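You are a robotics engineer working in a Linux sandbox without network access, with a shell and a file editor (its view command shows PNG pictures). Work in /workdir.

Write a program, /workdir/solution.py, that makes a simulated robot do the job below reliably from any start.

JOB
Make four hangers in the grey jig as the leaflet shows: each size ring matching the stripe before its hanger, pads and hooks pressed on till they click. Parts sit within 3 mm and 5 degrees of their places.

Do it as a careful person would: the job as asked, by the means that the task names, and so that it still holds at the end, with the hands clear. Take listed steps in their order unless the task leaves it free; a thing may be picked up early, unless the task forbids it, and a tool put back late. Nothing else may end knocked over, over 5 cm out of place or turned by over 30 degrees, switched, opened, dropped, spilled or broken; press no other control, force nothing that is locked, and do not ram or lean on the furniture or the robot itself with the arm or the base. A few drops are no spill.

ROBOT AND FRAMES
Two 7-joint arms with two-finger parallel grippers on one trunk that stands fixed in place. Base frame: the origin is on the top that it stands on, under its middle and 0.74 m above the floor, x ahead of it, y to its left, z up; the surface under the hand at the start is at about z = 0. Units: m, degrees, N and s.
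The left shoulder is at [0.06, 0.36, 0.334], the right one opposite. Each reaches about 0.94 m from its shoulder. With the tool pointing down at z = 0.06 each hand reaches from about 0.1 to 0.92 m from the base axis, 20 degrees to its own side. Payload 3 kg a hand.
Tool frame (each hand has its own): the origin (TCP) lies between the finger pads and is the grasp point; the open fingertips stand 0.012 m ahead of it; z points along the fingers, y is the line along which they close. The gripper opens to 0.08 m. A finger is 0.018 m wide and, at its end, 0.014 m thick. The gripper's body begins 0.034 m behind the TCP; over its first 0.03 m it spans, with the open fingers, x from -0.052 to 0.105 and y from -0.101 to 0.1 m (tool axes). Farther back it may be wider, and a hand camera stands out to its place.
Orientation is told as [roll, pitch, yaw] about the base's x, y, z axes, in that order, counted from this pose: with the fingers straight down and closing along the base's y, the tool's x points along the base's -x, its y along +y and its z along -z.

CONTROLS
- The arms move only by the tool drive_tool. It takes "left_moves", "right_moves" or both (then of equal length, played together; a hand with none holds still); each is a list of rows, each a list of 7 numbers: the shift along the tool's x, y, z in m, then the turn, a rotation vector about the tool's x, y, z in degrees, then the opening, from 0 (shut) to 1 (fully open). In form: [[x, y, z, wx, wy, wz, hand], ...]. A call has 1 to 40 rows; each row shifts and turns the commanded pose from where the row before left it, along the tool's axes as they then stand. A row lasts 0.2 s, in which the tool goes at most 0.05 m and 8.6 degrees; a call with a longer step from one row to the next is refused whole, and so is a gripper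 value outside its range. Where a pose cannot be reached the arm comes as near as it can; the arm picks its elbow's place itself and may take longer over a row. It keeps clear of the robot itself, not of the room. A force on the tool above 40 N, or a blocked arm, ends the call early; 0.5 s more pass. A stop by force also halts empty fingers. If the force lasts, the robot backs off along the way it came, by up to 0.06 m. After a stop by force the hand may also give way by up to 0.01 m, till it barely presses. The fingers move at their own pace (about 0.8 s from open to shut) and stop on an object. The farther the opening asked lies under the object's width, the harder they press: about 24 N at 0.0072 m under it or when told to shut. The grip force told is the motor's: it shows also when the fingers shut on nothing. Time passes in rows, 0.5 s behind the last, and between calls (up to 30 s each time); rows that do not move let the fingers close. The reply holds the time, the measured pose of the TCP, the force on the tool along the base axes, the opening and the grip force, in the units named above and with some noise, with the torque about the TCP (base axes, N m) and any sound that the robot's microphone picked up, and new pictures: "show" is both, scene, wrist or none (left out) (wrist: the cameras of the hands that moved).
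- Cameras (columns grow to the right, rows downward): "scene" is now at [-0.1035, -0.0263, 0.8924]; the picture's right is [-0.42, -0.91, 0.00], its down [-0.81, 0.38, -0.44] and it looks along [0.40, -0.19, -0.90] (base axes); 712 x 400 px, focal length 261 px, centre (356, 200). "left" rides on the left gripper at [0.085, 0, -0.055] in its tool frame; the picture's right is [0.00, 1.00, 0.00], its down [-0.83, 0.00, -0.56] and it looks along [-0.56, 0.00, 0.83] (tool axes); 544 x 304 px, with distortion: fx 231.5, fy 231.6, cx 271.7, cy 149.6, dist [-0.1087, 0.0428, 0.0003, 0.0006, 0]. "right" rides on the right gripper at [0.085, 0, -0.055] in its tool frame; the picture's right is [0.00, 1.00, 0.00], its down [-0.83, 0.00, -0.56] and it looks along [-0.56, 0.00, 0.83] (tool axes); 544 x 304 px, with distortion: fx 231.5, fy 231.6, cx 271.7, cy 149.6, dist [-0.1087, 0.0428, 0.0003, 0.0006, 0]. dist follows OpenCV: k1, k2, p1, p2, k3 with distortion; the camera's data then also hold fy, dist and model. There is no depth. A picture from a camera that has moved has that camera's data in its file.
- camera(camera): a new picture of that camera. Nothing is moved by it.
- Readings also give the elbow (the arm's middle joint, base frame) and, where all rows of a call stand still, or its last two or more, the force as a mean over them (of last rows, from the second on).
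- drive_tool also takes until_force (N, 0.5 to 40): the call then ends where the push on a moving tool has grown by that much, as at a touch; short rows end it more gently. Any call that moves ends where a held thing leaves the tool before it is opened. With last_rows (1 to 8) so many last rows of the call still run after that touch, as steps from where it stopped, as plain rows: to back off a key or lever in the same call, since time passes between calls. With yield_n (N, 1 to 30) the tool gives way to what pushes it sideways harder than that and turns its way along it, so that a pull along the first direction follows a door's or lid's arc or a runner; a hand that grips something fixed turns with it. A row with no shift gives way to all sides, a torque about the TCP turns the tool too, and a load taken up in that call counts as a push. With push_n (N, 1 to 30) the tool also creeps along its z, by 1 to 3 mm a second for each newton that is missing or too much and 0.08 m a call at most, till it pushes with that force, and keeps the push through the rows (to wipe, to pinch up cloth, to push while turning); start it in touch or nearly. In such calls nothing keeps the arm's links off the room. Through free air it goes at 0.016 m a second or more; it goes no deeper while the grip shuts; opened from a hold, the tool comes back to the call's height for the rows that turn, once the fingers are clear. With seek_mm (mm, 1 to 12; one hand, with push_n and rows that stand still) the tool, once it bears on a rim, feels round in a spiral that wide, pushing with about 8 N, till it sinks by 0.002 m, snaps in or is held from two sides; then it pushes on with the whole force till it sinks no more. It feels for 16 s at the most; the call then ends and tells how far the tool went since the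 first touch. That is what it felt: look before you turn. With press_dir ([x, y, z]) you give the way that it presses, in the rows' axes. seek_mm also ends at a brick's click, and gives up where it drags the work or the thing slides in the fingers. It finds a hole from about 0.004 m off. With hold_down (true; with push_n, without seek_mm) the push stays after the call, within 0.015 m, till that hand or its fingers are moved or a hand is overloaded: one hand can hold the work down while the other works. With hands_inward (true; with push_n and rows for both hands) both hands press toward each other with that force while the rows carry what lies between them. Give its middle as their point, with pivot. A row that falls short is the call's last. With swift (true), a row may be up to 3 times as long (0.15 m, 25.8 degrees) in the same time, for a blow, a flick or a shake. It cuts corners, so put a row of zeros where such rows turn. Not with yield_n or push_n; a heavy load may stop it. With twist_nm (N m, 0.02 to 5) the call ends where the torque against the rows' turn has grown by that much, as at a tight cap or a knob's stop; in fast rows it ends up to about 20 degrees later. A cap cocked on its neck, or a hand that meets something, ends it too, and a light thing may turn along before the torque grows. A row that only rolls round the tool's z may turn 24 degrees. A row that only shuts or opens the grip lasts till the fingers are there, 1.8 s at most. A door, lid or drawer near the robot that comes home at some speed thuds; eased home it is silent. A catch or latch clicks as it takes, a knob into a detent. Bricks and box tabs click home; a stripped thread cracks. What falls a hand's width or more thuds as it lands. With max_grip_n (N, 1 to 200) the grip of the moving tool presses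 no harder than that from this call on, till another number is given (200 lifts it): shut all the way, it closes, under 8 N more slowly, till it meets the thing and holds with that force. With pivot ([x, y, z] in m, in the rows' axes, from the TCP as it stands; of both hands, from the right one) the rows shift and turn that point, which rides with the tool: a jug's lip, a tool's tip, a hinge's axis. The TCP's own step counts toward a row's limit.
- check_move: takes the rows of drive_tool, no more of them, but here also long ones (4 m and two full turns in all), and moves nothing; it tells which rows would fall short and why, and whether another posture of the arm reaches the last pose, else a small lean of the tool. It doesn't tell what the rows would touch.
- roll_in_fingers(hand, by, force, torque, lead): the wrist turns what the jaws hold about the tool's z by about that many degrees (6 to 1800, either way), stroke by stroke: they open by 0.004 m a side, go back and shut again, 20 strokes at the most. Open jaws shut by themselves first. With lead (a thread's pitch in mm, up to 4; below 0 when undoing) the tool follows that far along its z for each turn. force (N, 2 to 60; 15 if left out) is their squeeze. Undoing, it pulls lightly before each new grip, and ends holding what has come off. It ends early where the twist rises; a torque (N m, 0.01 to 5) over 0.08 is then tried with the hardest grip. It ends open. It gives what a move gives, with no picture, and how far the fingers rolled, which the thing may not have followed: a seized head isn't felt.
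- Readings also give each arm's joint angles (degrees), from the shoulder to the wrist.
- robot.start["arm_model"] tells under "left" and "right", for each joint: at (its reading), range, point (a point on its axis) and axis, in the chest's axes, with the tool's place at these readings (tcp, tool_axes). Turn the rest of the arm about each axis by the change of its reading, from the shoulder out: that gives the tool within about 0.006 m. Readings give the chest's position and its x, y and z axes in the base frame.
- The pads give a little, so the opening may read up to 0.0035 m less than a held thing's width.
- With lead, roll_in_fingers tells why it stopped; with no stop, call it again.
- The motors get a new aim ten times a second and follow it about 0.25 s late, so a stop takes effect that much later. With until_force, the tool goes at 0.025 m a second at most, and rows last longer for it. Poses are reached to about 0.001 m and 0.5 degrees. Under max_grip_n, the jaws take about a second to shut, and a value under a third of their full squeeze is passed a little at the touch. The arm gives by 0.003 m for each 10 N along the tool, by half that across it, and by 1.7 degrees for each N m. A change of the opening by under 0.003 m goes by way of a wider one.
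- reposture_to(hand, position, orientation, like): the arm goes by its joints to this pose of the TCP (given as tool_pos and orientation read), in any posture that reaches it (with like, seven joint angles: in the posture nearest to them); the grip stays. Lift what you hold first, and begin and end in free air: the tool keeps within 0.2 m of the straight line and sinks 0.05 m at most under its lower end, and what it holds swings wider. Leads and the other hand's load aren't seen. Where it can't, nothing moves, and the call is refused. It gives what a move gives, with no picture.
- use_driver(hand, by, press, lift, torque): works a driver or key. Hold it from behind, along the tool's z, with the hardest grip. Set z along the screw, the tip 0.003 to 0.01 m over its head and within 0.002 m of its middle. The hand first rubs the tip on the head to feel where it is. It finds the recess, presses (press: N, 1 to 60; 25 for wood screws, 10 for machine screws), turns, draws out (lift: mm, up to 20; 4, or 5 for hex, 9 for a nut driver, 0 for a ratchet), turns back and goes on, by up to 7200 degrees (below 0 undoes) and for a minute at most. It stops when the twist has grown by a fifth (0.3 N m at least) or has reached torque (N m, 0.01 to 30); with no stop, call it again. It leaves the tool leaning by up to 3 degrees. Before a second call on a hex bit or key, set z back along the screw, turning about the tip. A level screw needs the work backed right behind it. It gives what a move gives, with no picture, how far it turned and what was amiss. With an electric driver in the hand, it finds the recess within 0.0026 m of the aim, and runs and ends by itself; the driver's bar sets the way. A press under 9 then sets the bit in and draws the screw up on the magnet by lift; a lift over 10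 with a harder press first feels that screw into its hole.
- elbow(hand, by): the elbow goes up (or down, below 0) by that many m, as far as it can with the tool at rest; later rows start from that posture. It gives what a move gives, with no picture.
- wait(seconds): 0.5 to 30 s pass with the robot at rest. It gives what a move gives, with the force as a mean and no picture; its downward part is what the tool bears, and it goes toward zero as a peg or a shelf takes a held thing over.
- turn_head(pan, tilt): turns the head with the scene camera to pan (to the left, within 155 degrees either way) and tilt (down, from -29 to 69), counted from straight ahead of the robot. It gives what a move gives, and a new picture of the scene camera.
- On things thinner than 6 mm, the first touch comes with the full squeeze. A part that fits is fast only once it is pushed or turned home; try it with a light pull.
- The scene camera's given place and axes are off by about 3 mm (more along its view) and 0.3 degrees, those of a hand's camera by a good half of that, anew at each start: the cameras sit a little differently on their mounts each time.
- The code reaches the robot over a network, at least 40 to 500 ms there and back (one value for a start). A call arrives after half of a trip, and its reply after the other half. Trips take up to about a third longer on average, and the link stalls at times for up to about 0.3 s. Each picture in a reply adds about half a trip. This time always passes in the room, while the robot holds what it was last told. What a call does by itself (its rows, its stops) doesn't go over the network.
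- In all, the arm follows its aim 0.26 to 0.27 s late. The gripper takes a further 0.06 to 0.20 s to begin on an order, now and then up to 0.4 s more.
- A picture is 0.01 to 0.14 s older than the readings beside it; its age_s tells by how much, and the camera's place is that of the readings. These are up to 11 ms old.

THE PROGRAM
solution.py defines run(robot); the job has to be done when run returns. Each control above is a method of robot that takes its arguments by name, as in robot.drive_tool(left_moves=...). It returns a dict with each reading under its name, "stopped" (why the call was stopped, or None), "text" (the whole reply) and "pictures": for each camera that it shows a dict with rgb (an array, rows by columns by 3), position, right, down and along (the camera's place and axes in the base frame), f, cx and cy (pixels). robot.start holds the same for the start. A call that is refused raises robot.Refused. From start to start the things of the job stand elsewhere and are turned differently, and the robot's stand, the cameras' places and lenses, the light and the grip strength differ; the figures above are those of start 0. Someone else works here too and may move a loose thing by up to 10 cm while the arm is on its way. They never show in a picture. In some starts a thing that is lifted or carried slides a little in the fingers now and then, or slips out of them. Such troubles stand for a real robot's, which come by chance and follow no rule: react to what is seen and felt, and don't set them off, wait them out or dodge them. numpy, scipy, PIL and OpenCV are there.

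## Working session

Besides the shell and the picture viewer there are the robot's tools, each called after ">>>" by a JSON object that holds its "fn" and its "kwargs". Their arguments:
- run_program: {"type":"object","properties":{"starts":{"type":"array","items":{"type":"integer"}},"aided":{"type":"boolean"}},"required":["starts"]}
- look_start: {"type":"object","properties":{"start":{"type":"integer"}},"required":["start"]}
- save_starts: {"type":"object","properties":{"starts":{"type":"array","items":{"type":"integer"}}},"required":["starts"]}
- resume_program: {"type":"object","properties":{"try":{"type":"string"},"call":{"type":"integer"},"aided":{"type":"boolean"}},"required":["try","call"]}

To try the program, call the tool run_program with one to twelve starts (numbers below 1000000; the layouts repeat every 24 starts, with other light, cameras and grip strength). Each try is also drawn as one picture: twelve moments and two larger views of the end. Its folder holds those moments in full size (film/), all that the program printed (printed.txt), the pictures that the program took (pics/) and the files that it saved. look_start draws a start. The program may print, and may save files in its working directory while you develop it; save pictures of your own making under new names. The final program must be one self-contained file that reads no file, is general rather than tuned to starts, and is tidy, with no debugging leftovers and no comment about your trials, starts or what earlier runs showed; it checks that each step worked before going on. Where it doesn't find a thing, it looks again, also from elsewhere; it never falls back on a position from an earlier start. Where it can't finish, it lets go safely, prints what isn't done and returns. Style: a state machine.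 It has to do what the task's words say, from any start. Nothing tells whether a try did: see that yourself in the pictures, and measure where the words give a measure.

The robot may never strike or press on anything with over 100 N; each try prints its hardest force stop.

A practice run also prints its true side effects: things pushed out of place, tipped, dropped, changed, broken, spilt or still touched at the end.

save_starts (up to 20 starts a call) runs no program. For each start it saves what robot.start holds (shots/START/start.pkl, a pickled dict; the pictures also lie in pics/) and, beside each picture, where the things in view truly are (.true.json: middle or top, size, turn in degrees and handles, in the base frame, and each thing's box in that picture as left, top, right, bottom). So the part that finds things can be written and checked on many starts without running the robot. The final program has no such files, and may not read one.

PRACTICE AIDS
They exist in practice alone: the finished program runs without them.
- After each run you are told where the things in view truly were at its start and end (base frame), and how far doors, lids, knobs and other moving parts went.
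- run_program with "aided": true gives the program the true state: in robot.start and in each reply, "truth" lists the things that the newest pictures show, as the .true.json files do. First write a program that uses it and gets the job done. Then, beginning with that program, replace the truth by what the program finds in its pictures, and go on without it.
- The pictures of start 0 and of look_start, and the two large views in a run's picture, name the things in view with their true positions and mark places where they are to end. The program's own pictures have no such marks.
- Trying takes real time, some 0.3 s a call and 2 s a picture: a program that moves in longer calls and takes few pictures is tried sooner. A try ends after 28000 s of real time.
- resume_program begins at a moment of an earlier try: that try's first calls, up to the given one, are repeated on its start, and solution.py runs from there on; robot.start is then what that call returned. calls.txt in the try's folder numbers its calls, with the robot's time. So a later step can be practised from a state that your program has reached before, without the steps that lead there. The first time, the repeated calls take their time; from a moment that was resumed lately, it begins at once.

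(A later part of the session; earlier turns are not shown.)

>>> {"fn": "run_program", "kwargs": {"starts": [241,242,244,245,250,252,257,262,243,263]}}

```text
start 241: the program ran to its end; ended at 1531 s after 822 calls; force stops 0; side effects: none; picture: runs/039_start241/film.png
truly, at the start (base frame, m): white hanger body middle [0.302, 0.445, 0.051], turned -90.0 degrees; white hanger body middle [0.346, 0.445, 0.051], turned -90.0 degrees; white hanger body middle [0.39, 0.445, 0.051], turned -90.0 degrees; green size ring middle [0.152, 0.143, 0.006], turned 102.0 degrees; white hanger body middle [0.434, 0.445, 0.051], turned -90.0 degrees; blue size ring middle [0.296, 0.604, 0.006], turned 8.0 degrees; grey shoulder pad middle [0.357, -0.172, 0.017], turned 29.0 degrees; grey shoulder pad middle [0.453, -0.253, 0.014], turned 12.0 degrees; black swivel hook middle [0.333, -0.352, 0.035], turned -165.0 degrees; grey shoulder pad middle [0.316, -0.091, 0.017], turned -17.0 degrees; grey shoulder pad middle [0.189, -0.125, 0.009], turned 71.0 degrees; black swivel hook middle [0.305, -0.256, 0.043], turned -112.0 degrees; grey shoulder pad middle [0.17, -0.047, 0.009], turned -124.0 degrees; grey shoulder pad middle [0.455, -0.039, 0.011], turned -101.0 degrees; black swivel hook middle [0.381, -0.252, 0.043], turned 85.0 degrees; grey shoulder pad middle [0.438, -0.129, 0.017], turned -40.0 degrees
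truly, at the end (base frame, m): white hanger body middle [0.251, 0.14, 0.055], turned -90.0 degrees; yellow size ring middle [0.251, 0.14, 0.08], turned -157.0 degrees; white hanger body middle [0.307, 0.14, 0.055], turned -90.0 degrees; red size ring middle [0.307, 0.139, 0.08], turned -134.0 degrees; white hanger body middle [0.363, 0.14, 0.055], turned -90.0 degrees; green size ring middle [0.363, 0.14, 0.08], turned 41.0 degrees; white hanger body middle [0.419, 0.14, 0.055], turned -90.0 degrees; blue size ring middle [0.419, 0.139, 0.08], turned 14.0 degrees; grey shoulder pad middle [0.419, 0.04, 0.039], turned -90.0 degrees; grey shoulder pad middle [0.251, 0.04, 0.039], turned 90.0 degrees; black swivel hook middle [0.419, 0.14, 0.121], turned -89.0 degrees; grey shoulder pad middle [0.363, 0.04, 0.039], turned -90.0 degrees; grey shoulder pad middle [0.418, 0.24, 0.039], turned 89.0 degrees; black swivel hook middle [0.363, 0.14, 0.121], turned -89.0 degrees; grey shoulder pad middle [0.307, 0.04, 0.039], turned 91.0 degrees; grey shoulder pad middle [0.307, 0.24, 0.039], turned 90.0 degrees
Setback in carry: the left hand met something
Setback in pick: the pad is not where it was
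Setback in inspect: no pad is to be seen where it was
Setback in carry: the left arm cannot reach down
Setback in pick: the left arm cannot reach down
All four hangers are made.

start 242: the program ran to its end; ended at 1578 s after 882 calls; force stops 0; side effects: none; picture: runs/039_start242/film.png
truly, at the start (base frame, m): white hanger body middle [0.302, 0.145, 0.051], turned -90.0 degrees; yellow size ring middle [0.292, 0.305, 0.006], turned 55.0 degrees; white hanger body middle [0.346, 0.145, 0.051], turned -90.0 degrees; red size ring middle [0.481, 0.183, 0.006], turned -140.0 degrees; white hanger body middle [0.39, 0.145, 0.051], turned -90.0 degrees; green size ring middle [0.163, 0.054, 0.006], turned 26.0 degrees; white hanger body middle [0.434, 0.145, 0.051], turned -90.0 degrees; blue size ring middle [0.241, 0.227, 0.014], turned -81.0 degrees; black swivel hook middle [0.381, -0.331, 0.043], turned -147.0 degrees; grey shoulder pad middle [0.137, -0.198, 0.009], turned -41.0 degrees; grey shoulder pad middle [0.37, -0.43, 0.017], turned 130.0 degrees; grey shoulder pad middle [0.47, -0.568, 0.009], turned 94.0 degrees; grey shoulder pad middle [0.444, -0.416, 0.016], turned 50.0 degrees; black swivel hook middle [0.274, -0.672, 0.035], turned 31.0 degrees; grey shoulder pad middle [0.382, -0.66, 0.009], turned -169.0 degrees; grey shoulder pad middle [0.282, -0.489, 0.017], turned -118.0 degrees
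truly, at the end (base frame, m): white hanger body middle [0.251, -0.16, 0.055], turned -90.0 degrees; yellow size ring middle [0.251, -0.159, 0.08], turned 31.0 degrees; white hanger body middle [0.307, -0.16, 0.055], turned -90.0 degrees; red size ring middle [0.308, -0.159, 0.08], turned -99.0 degrees; white hanger body middle [0.363, -0.16, 0.055], turned -90.0 degrees; green size ring middle [0.363, -0.16, 0.08], turned 23.0 degrees; white hanger body middle [0.419, -0.159, 0.055], turned -90.0 degrees; blue size ring middle [0.418, -0.159, 0.08], turned -80.0 degrees; grey shoulder pad middle [0.363, -0.26, 0.039], turned -90.0 degrees; grey shoulder pad middle [0.251, -0.26, 0.039], turned -90.0 degrees; black swivel hook middle [0.251, -0.16, 0.121], turned -90.0 degrees; grey shoulder pad middle [0.419, -0.259, 0.039], turned -89.0 degrees; grey shoulder pad middle [0.419, -0.059, 0.039], turned 90.0 degrees; black swivel hook middle [0.363, -0.16, 0.121], turned -90.0 degrees; grey shoulder pad middle [0.251, -0.06, 0.039], turned 90.0 degrees; grey shoulder pad middle [0.307, -0.26, 0.039], turned 90.0 degrees
Setback in pick: the pad is not where it was
Setback in carry: the right arm has no free path
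Setback in pick: the ring is not where it was
Setback in inspect: no ring is to be seen where it was
Setback in lift: a move of the left hand was refused: row 3 steps farther than a row can; nothing moved
All four hangers are made.

start 244: the program ran to its end; ended at 1845 s after 908 calls; force stops 0; side effects: none; picture: runs/039_start244/film.png
truly, at the start (base frame, m): white hanger body middle [0.302, 0.145, 0.051], turned -90.0 degrees; yellow size ring middle [0.174, -0.003, 0.006], turned 31.0 degrees; white hanger body middle [0.346, 0.145, 0.051], turned -90.0 degrees; red size ring middle [0.094, 0.115, 0.006], turned -38.0 degrees; white hanger body middle [0.39, 0.145, 0.051], turned -90.0 degrees; white hanger body middle [0.434, 0.145, 0.051], turned -90.0 degrees; blue size ring middle [0.135, 0.164, 0.006], turned -26.0 degrees; grey shoulder pad middle [0.182, -0.238, 0.009], turned -46.0 degrees; grey shoulder pad middle [0.448, -0.57, 0.012], turned -103.0 degrees; black swivel hook middle [0.356, -0.449, 0.043], turned 114.0 degrees; grey shoulder pad middle [0.371, -0.604, 0.017], turned 135.0 degrees; grey shoulder pad middle [0.29, -0.51, 0.017], turned -123.0 degrees; grey shoulder pad middle [0.42, -0.443, 0.017], turned -16.0 degrees; grey shoulder pad middle [0.327, -0.677, 0.009], turned 13.0 degrees; black swivel hook middle [0.438, -0.335, 0.043], turned -108.0 degrees; hanger leaflet middle [0.585, -0.16, 0.133], turned -90.0 degrees
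truly, at the end (base frame, m): white hanger body middle [0.251, -0.16, 0.055], turned -90.0 degrees; yellow size ring middle [0.251, -0.16, 0.08], turned 32.0 degrees; white hanger body middle [0.307, -0.16, 0.055], turned -90.0 degrees; red size ring middle [0.307, -0.16, 0.08], turned -62.0 degrees; white hanger body middle [0.363, -0.159, 0.055], turned -90.0 degrees; green size ring middle [0.363, -0.159, 0.08], turned -8.0 degrees; white hanger body middle [0.419, -0.16, 0.055], turned -90.0 degrees; blue size ring middle [0.418, -0.16, 0.08], turned 10.0 degrees; grey shoulder pad middle [0.363, -0.259, 0.039], turned -89.0 degrees; grey shoulder pad middle [0.307, -0.06, 0.039], turned -90.0 degrees; black swivel hook middle [0.251, -0.16, 0.121], turned -91.0 degrees; grey shoulder pad middle [0.307, -0.26, 0.039], turned -91.0 degrees; grey shoulder pad middle [0.363, -0.059, 0.039], turned 90.0 degrees; black swivel hook middle [0.363, -0.159, 0.121], turned -89.0 degrees; grey shoulder pad middle [0.419, -0.06, 0.039], turned -90.0 degrees; grey shoulder pad middle [0.251, -0.26, 0.039], turned 89.0 degrees
Setback in lift: stopped in row 6 (right hand): the held thing left the tool; the commanded pose is now the measured one
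Setback in inspect: no pad is to be seen where it was
Setback in pick: the left arm has no free path
All four hangers are made.

start 245: the program ran to its end; ended at 1168 s after 669 calls; force stops 0; side effects: none; picture: runs/039_start245/film.png
truly, at the start (base frame, m): white hanger body middle [0.302, 0.345, 0.051], turned -90.0 degrees; yellow size ring middle [0.487, 0.355, 0.01], turned -90.0 degrees; white hanger body middle [0.346, 0.345, 0.051], turned -90.0 degrees; red size ring middle [0.176, 0.392, 0.006], turned -160.0 degrees; white hanger body middle [0.39, 0.345, 0.051], turned -90.0 degrees; green size ring middle [0.181, -0.028, 0.006], turned -37.0 degrees; white hanger body middle [0.434, 0.345, 0.051], turned -90.0 degrees; blue size ring middle [0.243, 0.243, 0.014], turned 93.0 degrees; grey shoulder pad middle [0.359, -0.193, 0.017], turned 66.0 degrees; grey shoulder pad middle [0.281, -0.475, 0.009], turned 37.0 degrees; black swivel hook middle [0.083, -0.04, 0.035], turned 130.0 degrees; grey shoulder pad middle [0.25, -0.338, 0.017], turned -3.0 degrees; grey shoulder pad middle [0.15, -0.164, 0.009], turned 52.0 degrees; black swivel hook middle [0.467, -0.233, 0.035], turned -28.0 degrees; grey shoulder pad middle [0.35, -0.323, 0.017], turned -10.0 degrees; black swivel hook middle [0.425, -0.476, 0.035], turned -53.0 degrees
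truly, at the end (base frame, m): white hanger body middle [0.251, 0.04, 0.055], turned 90.0 degrees; yellow size ring middle [0.251, 0.039, 0.08], turned -157.0 degrees; white hanger body middle [0.307, 0.04, 0.055], turned -90.0 degrees; red size ring middle [0.308, 0.04, 0.08], turned -150.0 degrees; white hanger body middle [0.363, 0.04, 0.055], turned -90.0 degrees; green size ring middle [0.363, 0.04, 0.08], turned -37.0 degrees; white hanger body middle [0.419, 0.041, 0.055], turned -90.0 degrees; blue size ring middle [0.419, 0.041, 0.08], turned 100.0 degrees; grey shoulder pad middle [0.363, -0.06, 0.039], turned 90.0 degrees; grey shoulder pad middle [0.307, 0.14, 0.039], turned 90.0 degrees; black swivel hook middle [0.419, 0.041, 0.121], turned -90.0 degrees; grey shoulder pad middle [0.419, -0.059, 0.039], turned -90.0 degrees; grey shoulder pad middle [0.419, 0.141, 0.039], turned 90.0 degrees; black swivel hook middle [0.251, 0.04, 0.121], turned -90.0 degrees; grey shoulder pad middle [0.251, -0.06, 0.039], turned 90.0 degrees; grey shoulder pad middle [0.307, -0.06, 0.039], turned -90.0 degrees
All four hangers are made.

start 250: the program ran to its end; ended at 1352 s after 764 calls; force stops 0; side effects: none; picture: runs/039_start250/film.png
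truly, at the start (base frame, m): white hanger body middle [0.302, 0.245, 0.051], turned -90.0 degrees; yellow size ring middle [0.181, 0.243, 0.006], turned -141.0 degrees; white hanger body middle [0.346, 0.245, 0.051], turned -90.0 degrees; red size ring middle [0.476, 0.192, 0.012], turned 115.0 degrees; white hanger body middle [0.39, 0.245, 0.051], turned -90.0 degrees; green size ring middle [0.148, 0.095, 0.006], turned 156.0 degrees; white hanger body middle [0.434, 0.245, 0.051], turned -90.0 degrees; blue size ring middle [0.192, 0.3, 0.006], turned -126.0 degrees; grey shoulder pad middle [0.452, -0.415, 0.014], turned 33.0 degrees; grey shoulder pad middle [0.376, -0.5, 0.017], turned 35.0 degrees; grey shoulder pad middle [0.464, -0.485, 0.009], turned -24.0 degrees; grey shoulder pad middle [0.256, -0.269, 0.017], turned 118.0 degrees; black swivel hook middle [0.282, -0.55, 0.035], turned 7.0 degrees; grey shoulder pad middle [0.159, -0.245, 0.009], turned -90.0 degrees; grey shoulder pad middle [0.175, -0.312, 0.009], turned -40.0 degrees; black swivel hook middle [0.361, -0.396, 0.043], turned -172.0 degrees
truly, at the end (base frame, m): white hanger body middle [0.251, -0.059, 0.055], turned 90.0 degrees; yellow size ring middle [0.251, -0.059, 0.08], turned 71.0 degrees; white hanger body middle [0.307, -0.059, 0.055], turned -90.0 degrees; red size ring middle [0.306, -0.059, 0.08], turned 33.0 degrees; white hanger body middle [0.363, -0.06, 0.055], turned -90.0 degrees; green size ring middle [0.363, -0.06, 0.08], turned 157.0 degrees; white hanger body middle [0.419, -0.06, 0.055], turned -90.0 degrees; blue size ring middle [0.419, -0.06, 0.08], turned -129.0 degrees; grey shoulder pad middle [0.251, -0.159, 0.039], turned 90.0 degrees; grey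 shoulder pad middle [0.363, 0.04, 0.039], turned 90.0 degrees; black swivel hook middle [0.251, -0.059, 0.121], turned -90.0 degrees; grey shoulder pad middle [0.307, -0.159, 0.039], turned 90.0 degrees; grey shoulder pad middle [0.419, -0.16, 0.039], turned 90.0 degrees; black swivel hook middle [0.307, -0.059, 0.121], turned -90.0 degrees; grey shoulder pad middle [0.419, 0.04, 0.039], turned -90.0 degrees; grey shoulder pad middle [0.363, -0.16, 0.039], turned -90.0 degrees
All four hangers are made.

start 252: the program ran to its end; ended at 1142 s after 624 calls; force stops 0; side effects: none; picture: runs/039_start252/film.png
truly, at the start (base frame, m): white hanger body middle [0.302, 0.345, 0.051], turned -90.0 degrees; yellow size ring middle [0.144, 0.206, 0.006], turned 24.0 degrees; white hanger body middle [0.346, 0.345, 0.051], turned -90.0 degrees; white hanger body middle [0.39, 0.345, 0.051], turned -90.0 degrees; green size ring middle [0.156, 0.069, 0.006], turned -93.0 degrees; white hanger body middle [0.434, 0.345, 0.051], turned -90.0 degrees; blue size ring middle [0.196, 0.32, 0.006], turned 19.0 degrees; grey shoulder pad middle [0.252, -0.215, 0.017], turned 94.0 degrees; grey shoulder pad middle [0.241, -0.164, 0.017], turned -180.0 degrees; black swivel hook middle [0.444, -0.47, 0.035], turned -35.0 degrees; grey shoulder pad middle [0.371, -0.22, 0.017], turned -1.0 degrees; grey shoulder pad middle [0.169, -0.167, 0.009], turned -32.0 degrees; grey shoulder pad middle [0.166, -0.291, 0.009], turned 166.0 degrees; grey shoulder pad middle [0.312, -0.477, 0.009], turned -16.0 degrees; black swivel hook middle [0.434, -0.306, 0.043], turned -109.0 degrees; grey shoulder pad middle [0.143, -0.093, 0.009], turned 58.0 degrees
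truly, at the end (base frame, m): white hanger body middle [0.251, 0.04, 0.055], turned -90.0 degrees; yellow size ring middle [0.251, 0.04, 0.08], turned 26.0 degrees; white hanger body middle [0.307, 0.04, 0.055], turned -90.0 degrees; red size ring middle [0.306, 0.04, 0.08], turned 155.0 degrees; white hanger body middle [0.363, 0.04, 0.055], turned -90.0 degrees; green size ring middle [0.363, 0.04, 0.08], turned -85.0 degrees; white hanger body middle [0.419, 0.04, 0.055], turned -90.0 degrees; blue size ring middle [0.419, 0.04, 0.08], turned -20.0 degrees; grey shoulder pad middle [0.307, 0.14, 0.039], turned 90.0 degrees; grey shoulder pad middle [0.363, 0.14, 0.039], turned -90.0 degrees; black swivel hook middle [0.363, 0.04, 0.121], turned -90.0 degrees; grey shoulder pad middle [0.251, 0.14, 0.039], turned -90.0 degrees; grey shoulder pad middle [0.419, -0.06, 0.039], turned -90.0 degrees; black swivel hook middle [0.307, 0.04, 0.121], turned -90.0 degrees; grey shoulder pad middle [0.418, 0.14, 0.039], turned -90.0 degrees; grey shoulder pad middle [0.363, -0.06, 0.039], turned -90.0 degrees
Setback in pick: the right arm cannot reach down
All four hangers are made.

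start 257: the program ran to its end; ended at 1273 s after 629 calls; force stops 0; side effects: none; picture: runs/039_start257/film.png
truly, at the start (base frame, m): white hanger body middle [0.302, 0.445, 0.051], turned -90.0 degrees; yellow size ring middle [0.104, 0.196, 0.006], turned -102.0 degrees; white hanger body middle [0.346, 0.445, 0.051], turned -90.0 degrees; white hanger body middle [0.39, 0.445, 0.051], turned -90.0 degrees; green size ring middle [0.194, 0.273, 0.006], turned 80.0 degrees; white hanger body middle [0.434, 0.445, 0.051], turned -90.0 degrees; grey shoulder pad middle [0.054, -0.213, 0.009], turned 50.0 degrees; grey shoulder pad middle [0.159, 0.128, 0.009], turned -147.0 degrees; black swivel hook middle [0.167, -0.161, 0.035], turned -110.0 degrees; grey shoulder pad middle [0.256, -0.169, 0.017], turned -21.0 degrees; grey shoulder pad middle [0.318, -0.165, 0.017], turned 164.0 degrees; black swivel hook middle [0.433, -0.142, 0.043], turned -91.0 degrees; grey shoulder pad middle [0.377, -0.173, 0.017], turned -129.0 degrees; grey shoulder pad middle [0.294, -0.392, 0.009], turned 135.0 degrees; black swivel hook middle [0.419, -0.395, 0.035], turned 137.0 degrees; grey shoulder pad middle [0.364, -0.041, 0.017], turned -78.0 degrees
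truly, at the end (base frame, m): white hanger body middle [0.251, 0.14, 0.055], turned 90.0 degrees; yellow size ring middle [0.251, 0.14, 0.08], turned -90.0 degrees; white hanger body middle [0.307, 0.14, 0.055], turned -90.0 degrees; red size ring middle [0.307, 0.141, 0.08], turned -172.0 degrees; white hanger body middle [0.363, 0.14, 0.055], turned -90.0 degrees; green size ring middle [0.364, 0.14, 0.08], turned 76.0 degrees; white hanger body middle [0.419, 0.14, 0.055], turned -90.0 degrees; blue size ring middle [0.419, 0.139, 0.08], turned -124.0 degrees; grey shoulder pad middle [0.419, 0.24, 0.039], turned 90.0 degrees; grey shoulder pad middle [0.419, 0.04, 0.039], turned -90.0 degrees; black swivel hook middle [0.363, 0.14, 0.121], turned -90.0 degrees; grey shoulder pad middle [0.363, 0.04, 0.039], turned -90.0 degrees; grey shoulder pad middle [0.363, 0.24, 0.039], turned -90.0 degrees; black swivel hook middle [0.307, 0.14, 0.121], turned -90.0 degrees; grey shoulder pad middle [0.307, 0.24, 0.039], turned -90.0 degrees; grey shoulder pad middle [0.307, 0.04, 0.039], turned 90.0 degrees
All four hangers are made.

start 262: the program ran to its end; ended at 1539 s after 910 calls; force stops 0; side effects: none; picture: runs/039_start262/film.png
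truly, at the start (base frame, m): white hanger body middle [0.302, 0.345, 0.051], turned -90.0 degrees; yellow size ring middle [0.263, 0.514, 0.006], turned 94.0 degrees; white hanger body middle [0.346, 0.345, 0.051], turned -90.0 degrees; red size ring middle [0.487, 0.402, 0.01], turned 84.0 degrees; white hanger body middle [0.39, 0.345, 0.051], turned -90.0 degrees; green size ring middle [0.191, 0.263, 0.006], turned -122.0 degrees; white hanger body middle [0.434, 0.345, 0.051], turned -90.0 degrees; blue size ring middle [0.363, 0.544, 0.006], turned 53.0 degrees; grey shoulder pad middle [0.322, -0.198, 0.017], turned -72.0 degrees; grey shoulder pad middle [0.465, -0.204, 0.009], turned -149.0 degrees; black swivel hook middle [0.484, -0.289, 0.035], turned 78.0 degrees; grey shoulder pad middle [0.342, -0.482, 0.009], turned 75.0 degrees; grey shoulder pad middle [0.348, -0.37, 0.017], turned 38.0 degrees; black swivel hook middle [0.181, -0.325, 0.006], turned -92.0 degrees; grey shoulder pad middle [0.168, -0.155, 0.009], turned 21.0 degrees; grey shoulder pad middle [0.362, -0.298, 0.017], turned -159.0 degrees
truly, at the end (base frame, m): white hanger body middle [0.251, 0.04, 0.055], turned -90.0 degrees; yellow size ring middle [0.251, 0.04, 0.08], turned 100.0 degrees; white hanger body middle [0.307, 0.04, 0.055], turned -90.0 degrees; red size ring middle [0.307, 0.04, 0.08], turned 136.0 degrees; white hanger body middle [0.363, 0.04, 0.055], turned -90.0 degrees; green size ring middle [0.363, 0.041, 0.08], turned -112.0 degrees; white hanger body middle [0.419, 0.041, 0.055], turned -90.0 degrees; blue size ring middle [0.42, 0.04, 0.08], turned 82.0 degrees; grey shoulder pad middle [0.363, -0.06, 0.039], turned -90.0 degrees; grey shoulder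 pad middle [0.306, 0.14, 0.039], turned 90.0 degrees; black swivel hook middle [0.251, 0.04, 0.121], turned -90.0 degrees; grey shoulder pad middle [0.251, 0.14, 0.039], turned 90.0 degrees; grey shoulder pad middle [0.362, 0.14, 0.039], turned 90.0 degrees; black swivel hook middle [0.363, 0.04, 0.121], turned -90.0 degrees; grey shoulder pad middle [0.419, 0.141, 0.039], turned 89.0 degrees; grey shoulder pad middle [0.307, -0.06, 0.039], turned 91.0 degrees
Setback in pick: the pad is not where it was
Setback in inspect: no pad is to be seen where it was
Setback in pick: stopped in row 1 (left hand): the arm was blocked (arm near the robot's body); the commanded pose is now the measured one
Setback in pick: the left arm has no free path
All four hangers are made.

start 243: the program ran to its end; ended at 1588 s after 835 calls; force stops 0; side effects: none; picture: runs/039_start243/film.png
truly, at the start (base frame, m): white hanger body middle [0.302, 0.145, 0.051], turned -90.0 degrees; white hanger body middle [0.346, 0.145, 0.051], turned -90.0 degrees; red size ring middle [0.194, 0.067, 0.006], turned -67.0 degrees; white hanger body middle [0.39, 0.145, 0.051], turned -90.0 degrees; green size ring middle [0.182, -0.123, 0.006], turned 152.0 degrees; white hanger body middle [0.434, 0.145, 0.051], turned -90.0 degrees; blue size ring middle [0.144, 0.146, 0.006], turned -22.0 degrees; grey shoulder pad middle [0.303, -0.534, 0.017], turned -179.0 degrees; grey shoulder pad middle [0.143, -0.21, 0.009], turned 139.0 degrees; black swivel hook middle [0.277, -0.645, 0.006], turned 160.0 degrees; grey shoulder pad middle [0.332, -0.374, 0.017], turned 63.0 degrees; black swivel hook middle [0.484, -0.575, 0.035], turned 89.0 degrees; grey shoulder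 pad middle [0.447, -0.439, 0.015], turned 130.0 degrees; black swivel hook middle [0.33, -0.487, 0.043], turned 92.0 degrees; grey shoulder pad middle [0.263, -0.481, 0.017], turned -159.0 degrees; black swivel hook middle [0.434, -0.569, 0.043], turned 44.0 degrees
truly, at the end (base frame, m): white hanger body middle [0.252, -0.16, 0.055], turned -90.0 degrees; yellow size ring middle [0.251, -0.161, 0.08], turned -161.0 degrees; white hanger body middle [0.307, -0.16, 0.055], turned -90.0 degrees; red size ring middle [0.306, -0.16, 0.08], turned -69.0 degrees; white hanger body middle [0.363, -0.16, 0.055], turned -90.0 degrees; green size ring middle [0.363, -0.161, 0.08], turned 165.0 degrees; white hanger body middle [0.419, -0.16, 0.055], turned -90.0 degrees; blue size ring middle [0.419, -0.161, 0.08], turned -19.0 degrees; grey shoulder pad middle [0.363, -0.06, 0.039], turned -90.0 degrees; grey shoulder pad middle [0.419, -0.26, 0.039], turned 90.0 degrees; black swivel hook middle [0.252, -0.16, 0.121], turned -90.0 degrees; grey shoulder pad middle [0.419, -0.06, 0.039], turned 90.0 degrees; grey shoulder pad middle [0.363, -0.26, 0.039], turned 90.0 degrees; black swivel hook middle [0.307, -0.16, 0.121], turned -90.0 degrees; grey shoulder pad middle [0.252, -0.26, 0.039], turned -90.0 degrees; grey shoulder pad middle [0.307, -0.26, 0.039], turned -90.0 degrees
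Setback in carry: the right arm has no free path
Setback in carry: the right arm has no free path
Setback in carry: the right arm has no free path
Setback in carry: the right arm has no free path
Setback in carry: the right arm has no free path
Setback in carry: the right arm has no free path
Setback in carry: the right arm has no free path
Setback in lift: stopped in row 4 (right hand): the held thing left the tool; the commanded pose is now the measured one
Setback in pick: the pad is not where it was
Setback in lift: stopped in row 3 (right hand): the held thing left the tool; the commanded pose is now the measured one
Setback in carry: the pad slipped out of the fingers
Setback in inspect: no pad is to be seen where it was
All four hangers are made.

start 263: the program ran to its end; ended at 1337 s after 759 calls; force stops 0; side effects: none; picture: runs/039_start263/film.png
truly, at the start (base frame, m): white hanger body middle [0.302, 0.245, 0.051], turned -90.0 degrees; yellow size ring middle [0.156, -0.119, 0.006], turned 58.0 degrees; white hanger body middle [0.346, 0.245, 0.051], turned -90.0 degrees; red size ring middle [0.109, 0.195, 0.006], turned -147.0 degrees; white hanger body middle [0.39, 0.245, 0.051], turned -90.0 degrees; green size ring middle [0.367, 0.435, 0.006], turned 39.0 degrees; white hanger body middle [0.434, 0.245, 0.051], turned -90.0 degrees; blue size ring middle [0.086, 0.252, 0.006], turned 80.0 degrees; grey shoulder pad middle [0.453, -0.404, 0.014], turned 165.0 degrees; grey shoulder pad middle [0.312, -0.388, 0.017], turned -152.0 degrees; black swivel hook middle [0.091, -0.051, 0.035], turned 133.0 degrees; grey shoulder pad middle [0.4, -0.567, 0.009], turned 1.0 degrees; grey shoulder pad middle [0.303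, -0.564, 0.009], turned -32.0 degrees; black swivel hook middle [0.455, -0.288, 0.035], turned -4.0 degrees; grey shoulder pad middle [0.467, -0.539, 0.009], turned 135.0 degrees; grey shoulder pad middle [0.358, -0.5, 0.017], turned -81.0 degrees
truly, at the end (base frame, m): white hanger body middle [0.251, -0.06, 0.055], turned -90.0 degrees; yellow size ring middle [0.25, -0.059, 0.08], turned 64.0 degrees; white hanger body middle [0.307, -0.06, 0.055], turned -90.0 degrees; red size ring middle [0.307, -0.061, 0.08], turned -168.0 degrees; white hanger body middle [0.362, -0.06, 0.055], turned -90.0 degrees; green size ring middle [0.363, -0.06, 0.08], turned 53.0 degrees; white hanger body middle [0.419, -0.061, 0.055], turned -90.0 degrees; blue size ring middle [0.419, -0.061, 0.08], turned 86.0 degrees; grey shoulder pad middle [0.251, -0.16, 0.039], turned 90.0 degrees; grey shoulder pad middle [0.307, -0.16, 0.039], turned -90.0 degrees; black swivel hook middle [0.362, -0.06, 0.121], turned -90.0 degrees; grey shoulder pad middle [0.251, 0.04, 0.039], turned -90.0 degrees; grey shoulder pad middle [0.362, 0.04, 0.039], turned -90.0 degrees; black swivel hook middle [0.307, -0.06, 0.121], turned -90.0 degrees; grey shoulder pad middle [0.307, 0.04, 0.039], turned -90.0 degrees; grey shoulder pad middle [0.419, -0.161, 0.039], turned -90.0 degrees
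Setback in pick: the pad is not where it was
Setback in inspect: no pad is to be seen where it was
All four hangers are made.
```

```bash
cd /workdir && cmp solution.py dev/core.py && echo same; wc -l solution.py; cd dev && export OMP_NUM_THREADS=1 OPENBLAS_NUM_THREADS=1 && python verify.py 039
```

```text
same
2418 solution.py
039_start241 body: 1.2mm 0.6deg s0.71 | pad: 0.9mm 3.0deg s0.63 | ring: 1.5mm 0.8deg s0.46 | hook: 1.2mm 1.0deg s0.63 |
039_start242 body: 1.2mm 0.9deg s0.58 | pad: 1.6mm 2.4deg s0.54 | ring: 1.4mm 1.0deg s0.38 | hook: 1.2mm 1.4deg s0.57 |
039_start243 body: 1.3mm 0.6deg s0.58 | pad: 1.6mm 2.1deg s0.51 | ring: 1.3mm 1.1deg s0.24 | hook: 1.7mm 1.6deg s0.54 |
039_start244 body: 1.6mm 0.6deg s0.61 | pad: 1.2mm 2.6deg s0.61 | ring: 1.3mm 1.0deg s0.46 | hook: 1.2mm 1.1deg s0.63 |
039_start245 body: 1.8mm 1.0deg s0.59 | pad: 1.4mm 2.6deg s0.62 | ring: 1.5mm 1.1deg s0.47 | hook: 1.0mm 0.9deg s0.64 |
039_start250 body: 1.5mm 0.5deg s0.56 | pad: 1.8mm 2.1deg s0.42 | ring: 1.9mm 0.4deg s0.42 | hook: 0.9mm 2.9deg s0.43 |
039_start252 body: 1.4mm 0.9deg s0.55 | pad: 1.7mm 2.6deg s0.55 | ring: 1.3mm 0.4deg s0.42 | hook: 1.7mm 1.5deg s0.60 |
039_start257 body: 1.9mm 0.4deg s0.60 | pad: 2.2mm 1.9deg s0.53 | ring: 1.7mm 0.7deg s0.39 | hook: 1.3mm 1.3deg s0.54 |
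039_start262 body: 1.0mm 0.7deg s0.62 | pad: 2.2mm 3.3deg s0.55 | ring: 1.1mm 1.2deg s0.47 | hook: 1.0mm 0.8deg s0.67 |
039_start263 body: 1.3mm 0.7deg s0.48 | pad: 2.2mm 2.1deg s0.47 | ring: 2.1mm 0.9deg s0.51 | hook: 1.3mm 1.7deg s0.68 |
```

```bash
cd /workdir && ls; ls tries 2>/dev/null | tail -15
```

```text
build.sh
dev
mk.sh
mont.py
pics
runs
shots
solution.py
src
src_022
src_027
src_029
src_033
src_035
src_036
src_038
src_039
start0
t2.py
tools_truth.py
v
```

View /workdir/v/a.png

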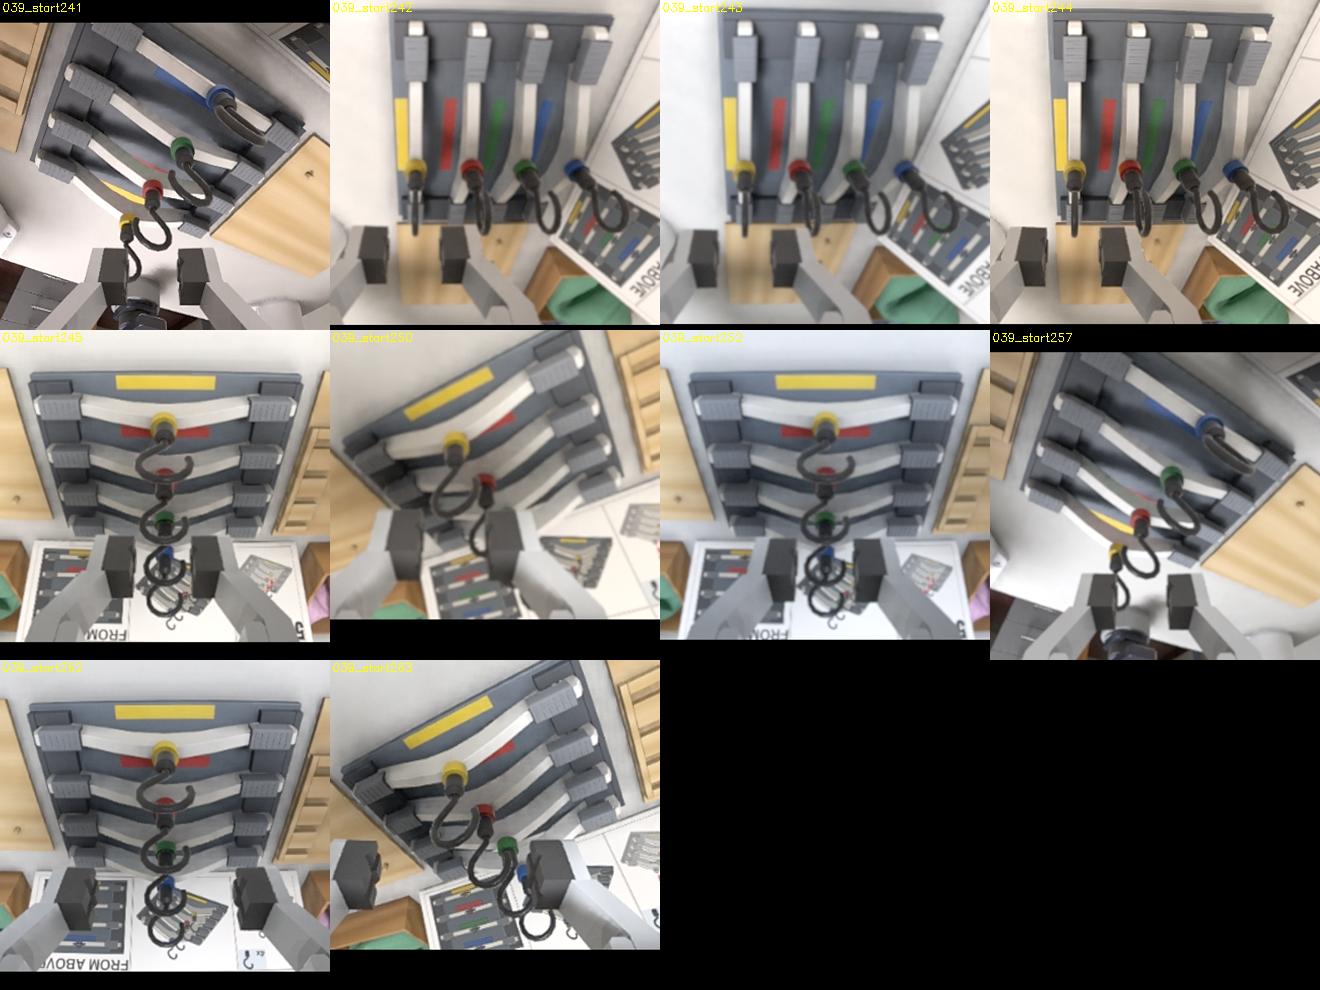

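```bash
cd /workdir && ls runs | tail -12; for s in 241 242 243 244 262; do echo "== $s"; cat runs/039_start$s/printed.txt; done
```

```text
038_start117
038_start119
039_start241
039_start242
039_start243
039_start244
039_start245
039_start250
039_start252
039_start257
039_start262
039_start263
== 241
Setback in carry: the left hand met something
Setback in pick: the pad is not where it was
Setback in inspect: no pad is to be seen where it was
Setback in carry: the left arm cannot reach down
Setback in pick: the left arm cannot reach down
All four hangers are made.
== 242
Setback in pick: the pad is not where it was
Setback in carry: the right arm has no free path
Setback in pick: the ring is not where it was
Setback in inspect: no ring is to be seen where it was
Setback in lift: a move of the left hand was refused: row 3 steps farther than a row can; nothing moved
All four hangers are made.
== 243
Setback in carry: the right arm has no free path
Setback in carry: the right arm has no free path
Setback in carry: the right arm has no free path
Setback in carry: the right arm has no free path
Setback in carry: the right arm has no free path
Setback in carry: the right arm has no free path
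Setback in carry: the right arm has no free path
Setback in lift: stopped in row 4 (right hand): the held thing left the tool; the commanded pose is now the measured one
Setback in pick: the pad is not where it was
Setback in lift: stopped in row 3 (right hand): the held thing left the tool; the commanded pose is now the measured one
Setback in carry: the pad slipped out of the fingers
Setback in inspect: no pad is to be seen where it was
All four hangers are made.
== 244
Setback in lift: stopped in row 6 (right hand): the held thing left the tool; the commanded pose is now the measured one
Setback in inspect: no pad is to be seen where it was
Setback in pick: the left arm has no free path
All four hangers are made.
== 262
Setback in pick: the pad is not where it was
Setback in inspect: no pad is to be seen where it was
Setback in pick: stopped in row 1 (left hand): the arm was blocked (arm near the robot's body); the commanded pose is now the measured one
Setback in pick: the left arm has no free path
All four hangers are made.
```

```bash
cd /workdir && ls src; grep -n "def rows" -A48 solution.py; grep -n -i "refus" runs/039_start242/calls.txt | head
```

```text
a_head.py
b_geom.py
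c_shapes.py
d_kin.py
e_view.py
f_world.py
g_fit.py
h_station.py
i_parts.py
m_arm.py
n_plan.py
z_job.py
1468:    def rows(self, frames, steps):
1469-        rows, here = [], self.tool
1470-        for frame, step in zip(frames, np.broadcast_to(steps, len(frames))):
1471-            shift, rotation = frame[:3, 3] - here[:3, 3], spin_of(inverse(here) @ frame)
1472-            count = min(int(max(norm(shift) / step, np.degrees(norm(rotation)) / 8)) + 1, 40 // len(frames))
1473-            for k in range(count):
1474-                axes = here[:3, :3] @ spin(rotation * k / count)
1475-                rows.append([*(shift @ axes / count), *(np.degrees(rotation) / count), self.opening / FULL_OPENING])
1476-            here = frame
1477-        return np.array(rows).tolist()
1478-
1479-    def drive(self, rows, **options):
1480-        try:
1481-            return self.read(self.robot.drive_tool(**{f"{self.side}_moves": rows}, **options))
1482-        except self.robot.Refused as refusal:
1483-            raise Trouble(f"a move of the {self.side} hand was refused: {refusal}") from refusal
1484-
1485-    def can_glide(self, frames):
1486-        return "every row is in reach" in self.robot.check_move(**{f"{self.side}_moves": self.rows(frames, 0.03)})
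1487-
1488-    def glide(self, frames, step=0.03):
1489-        """Straight moves through free air."""
1490-        reply = self.drive(self.rows(frames, step))
1491-        if reply["stopped"] or norm(self.tool[:3, 3] - frames[-1][:3, 3]) > 0.015:
1492-            raise Trouble(reply["stopped"] or f"the {self.side} hand fell short")
1493-
1494-    def withdraw(self):
1495-        """Goes back out to free air the way that the hand came in."""
1496-        frames, self.way_back = [frame for frame in self.way_back if frame[2, 3] > self.tool[2, 3] + MM], []
1497-        if frames:
1498-            self.glide(frames, 0.02)
1499-
1500-    def feel(self, frames, force, steps=0.005):
1501-        """Slow straight moves that end at a touch. Returns whether the hand got all the way."""
1502-        self.drive(self.rows(frames, steps), until_force=force)
1503-        return norm(self.tool[:3, 3] - frames[-1][:3, 3]) < 0.003
1504-
1505-    def ease_to(self, frame):
1506-        """A slow straight move, slower still at its end. A thing that it touches is given more room from then on."""
1507-        for force in (4, 3):
1508-            gap = frame[:3, 3] - self.tool[:3, 3]
1509-            if self.feel([shifted(frame, -unit(gap) * min(norm(gap), 0.004)), frame], force, (force * 0.0012, 0.0015)):
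1510-                return
1511-        if norm(self.tool[:3, 3] - frame[:3, 3]) > 0.005:
1512-            min(self.world.things(self.held), key=hand_at(self.tool, self.width).gap).margin += MM
1513-            raise Trouble(f"the {self.side} hand met something")
1514-
1515-    def stay(self, count=1, **options):
1516-        return self.drive([[0, 0, 0, 0, 0, 0, self.opening / FULL_OPENING]] * count, **options)
```

```bash
cd /workdir && grep -n "^class \|^def \|    def " solution.py | awk -F: '{printf "%s:%s\n",$1,$2}' | cut -c1-90 | column -c 200 | head -150
```

```text
bash: column: command not found
```

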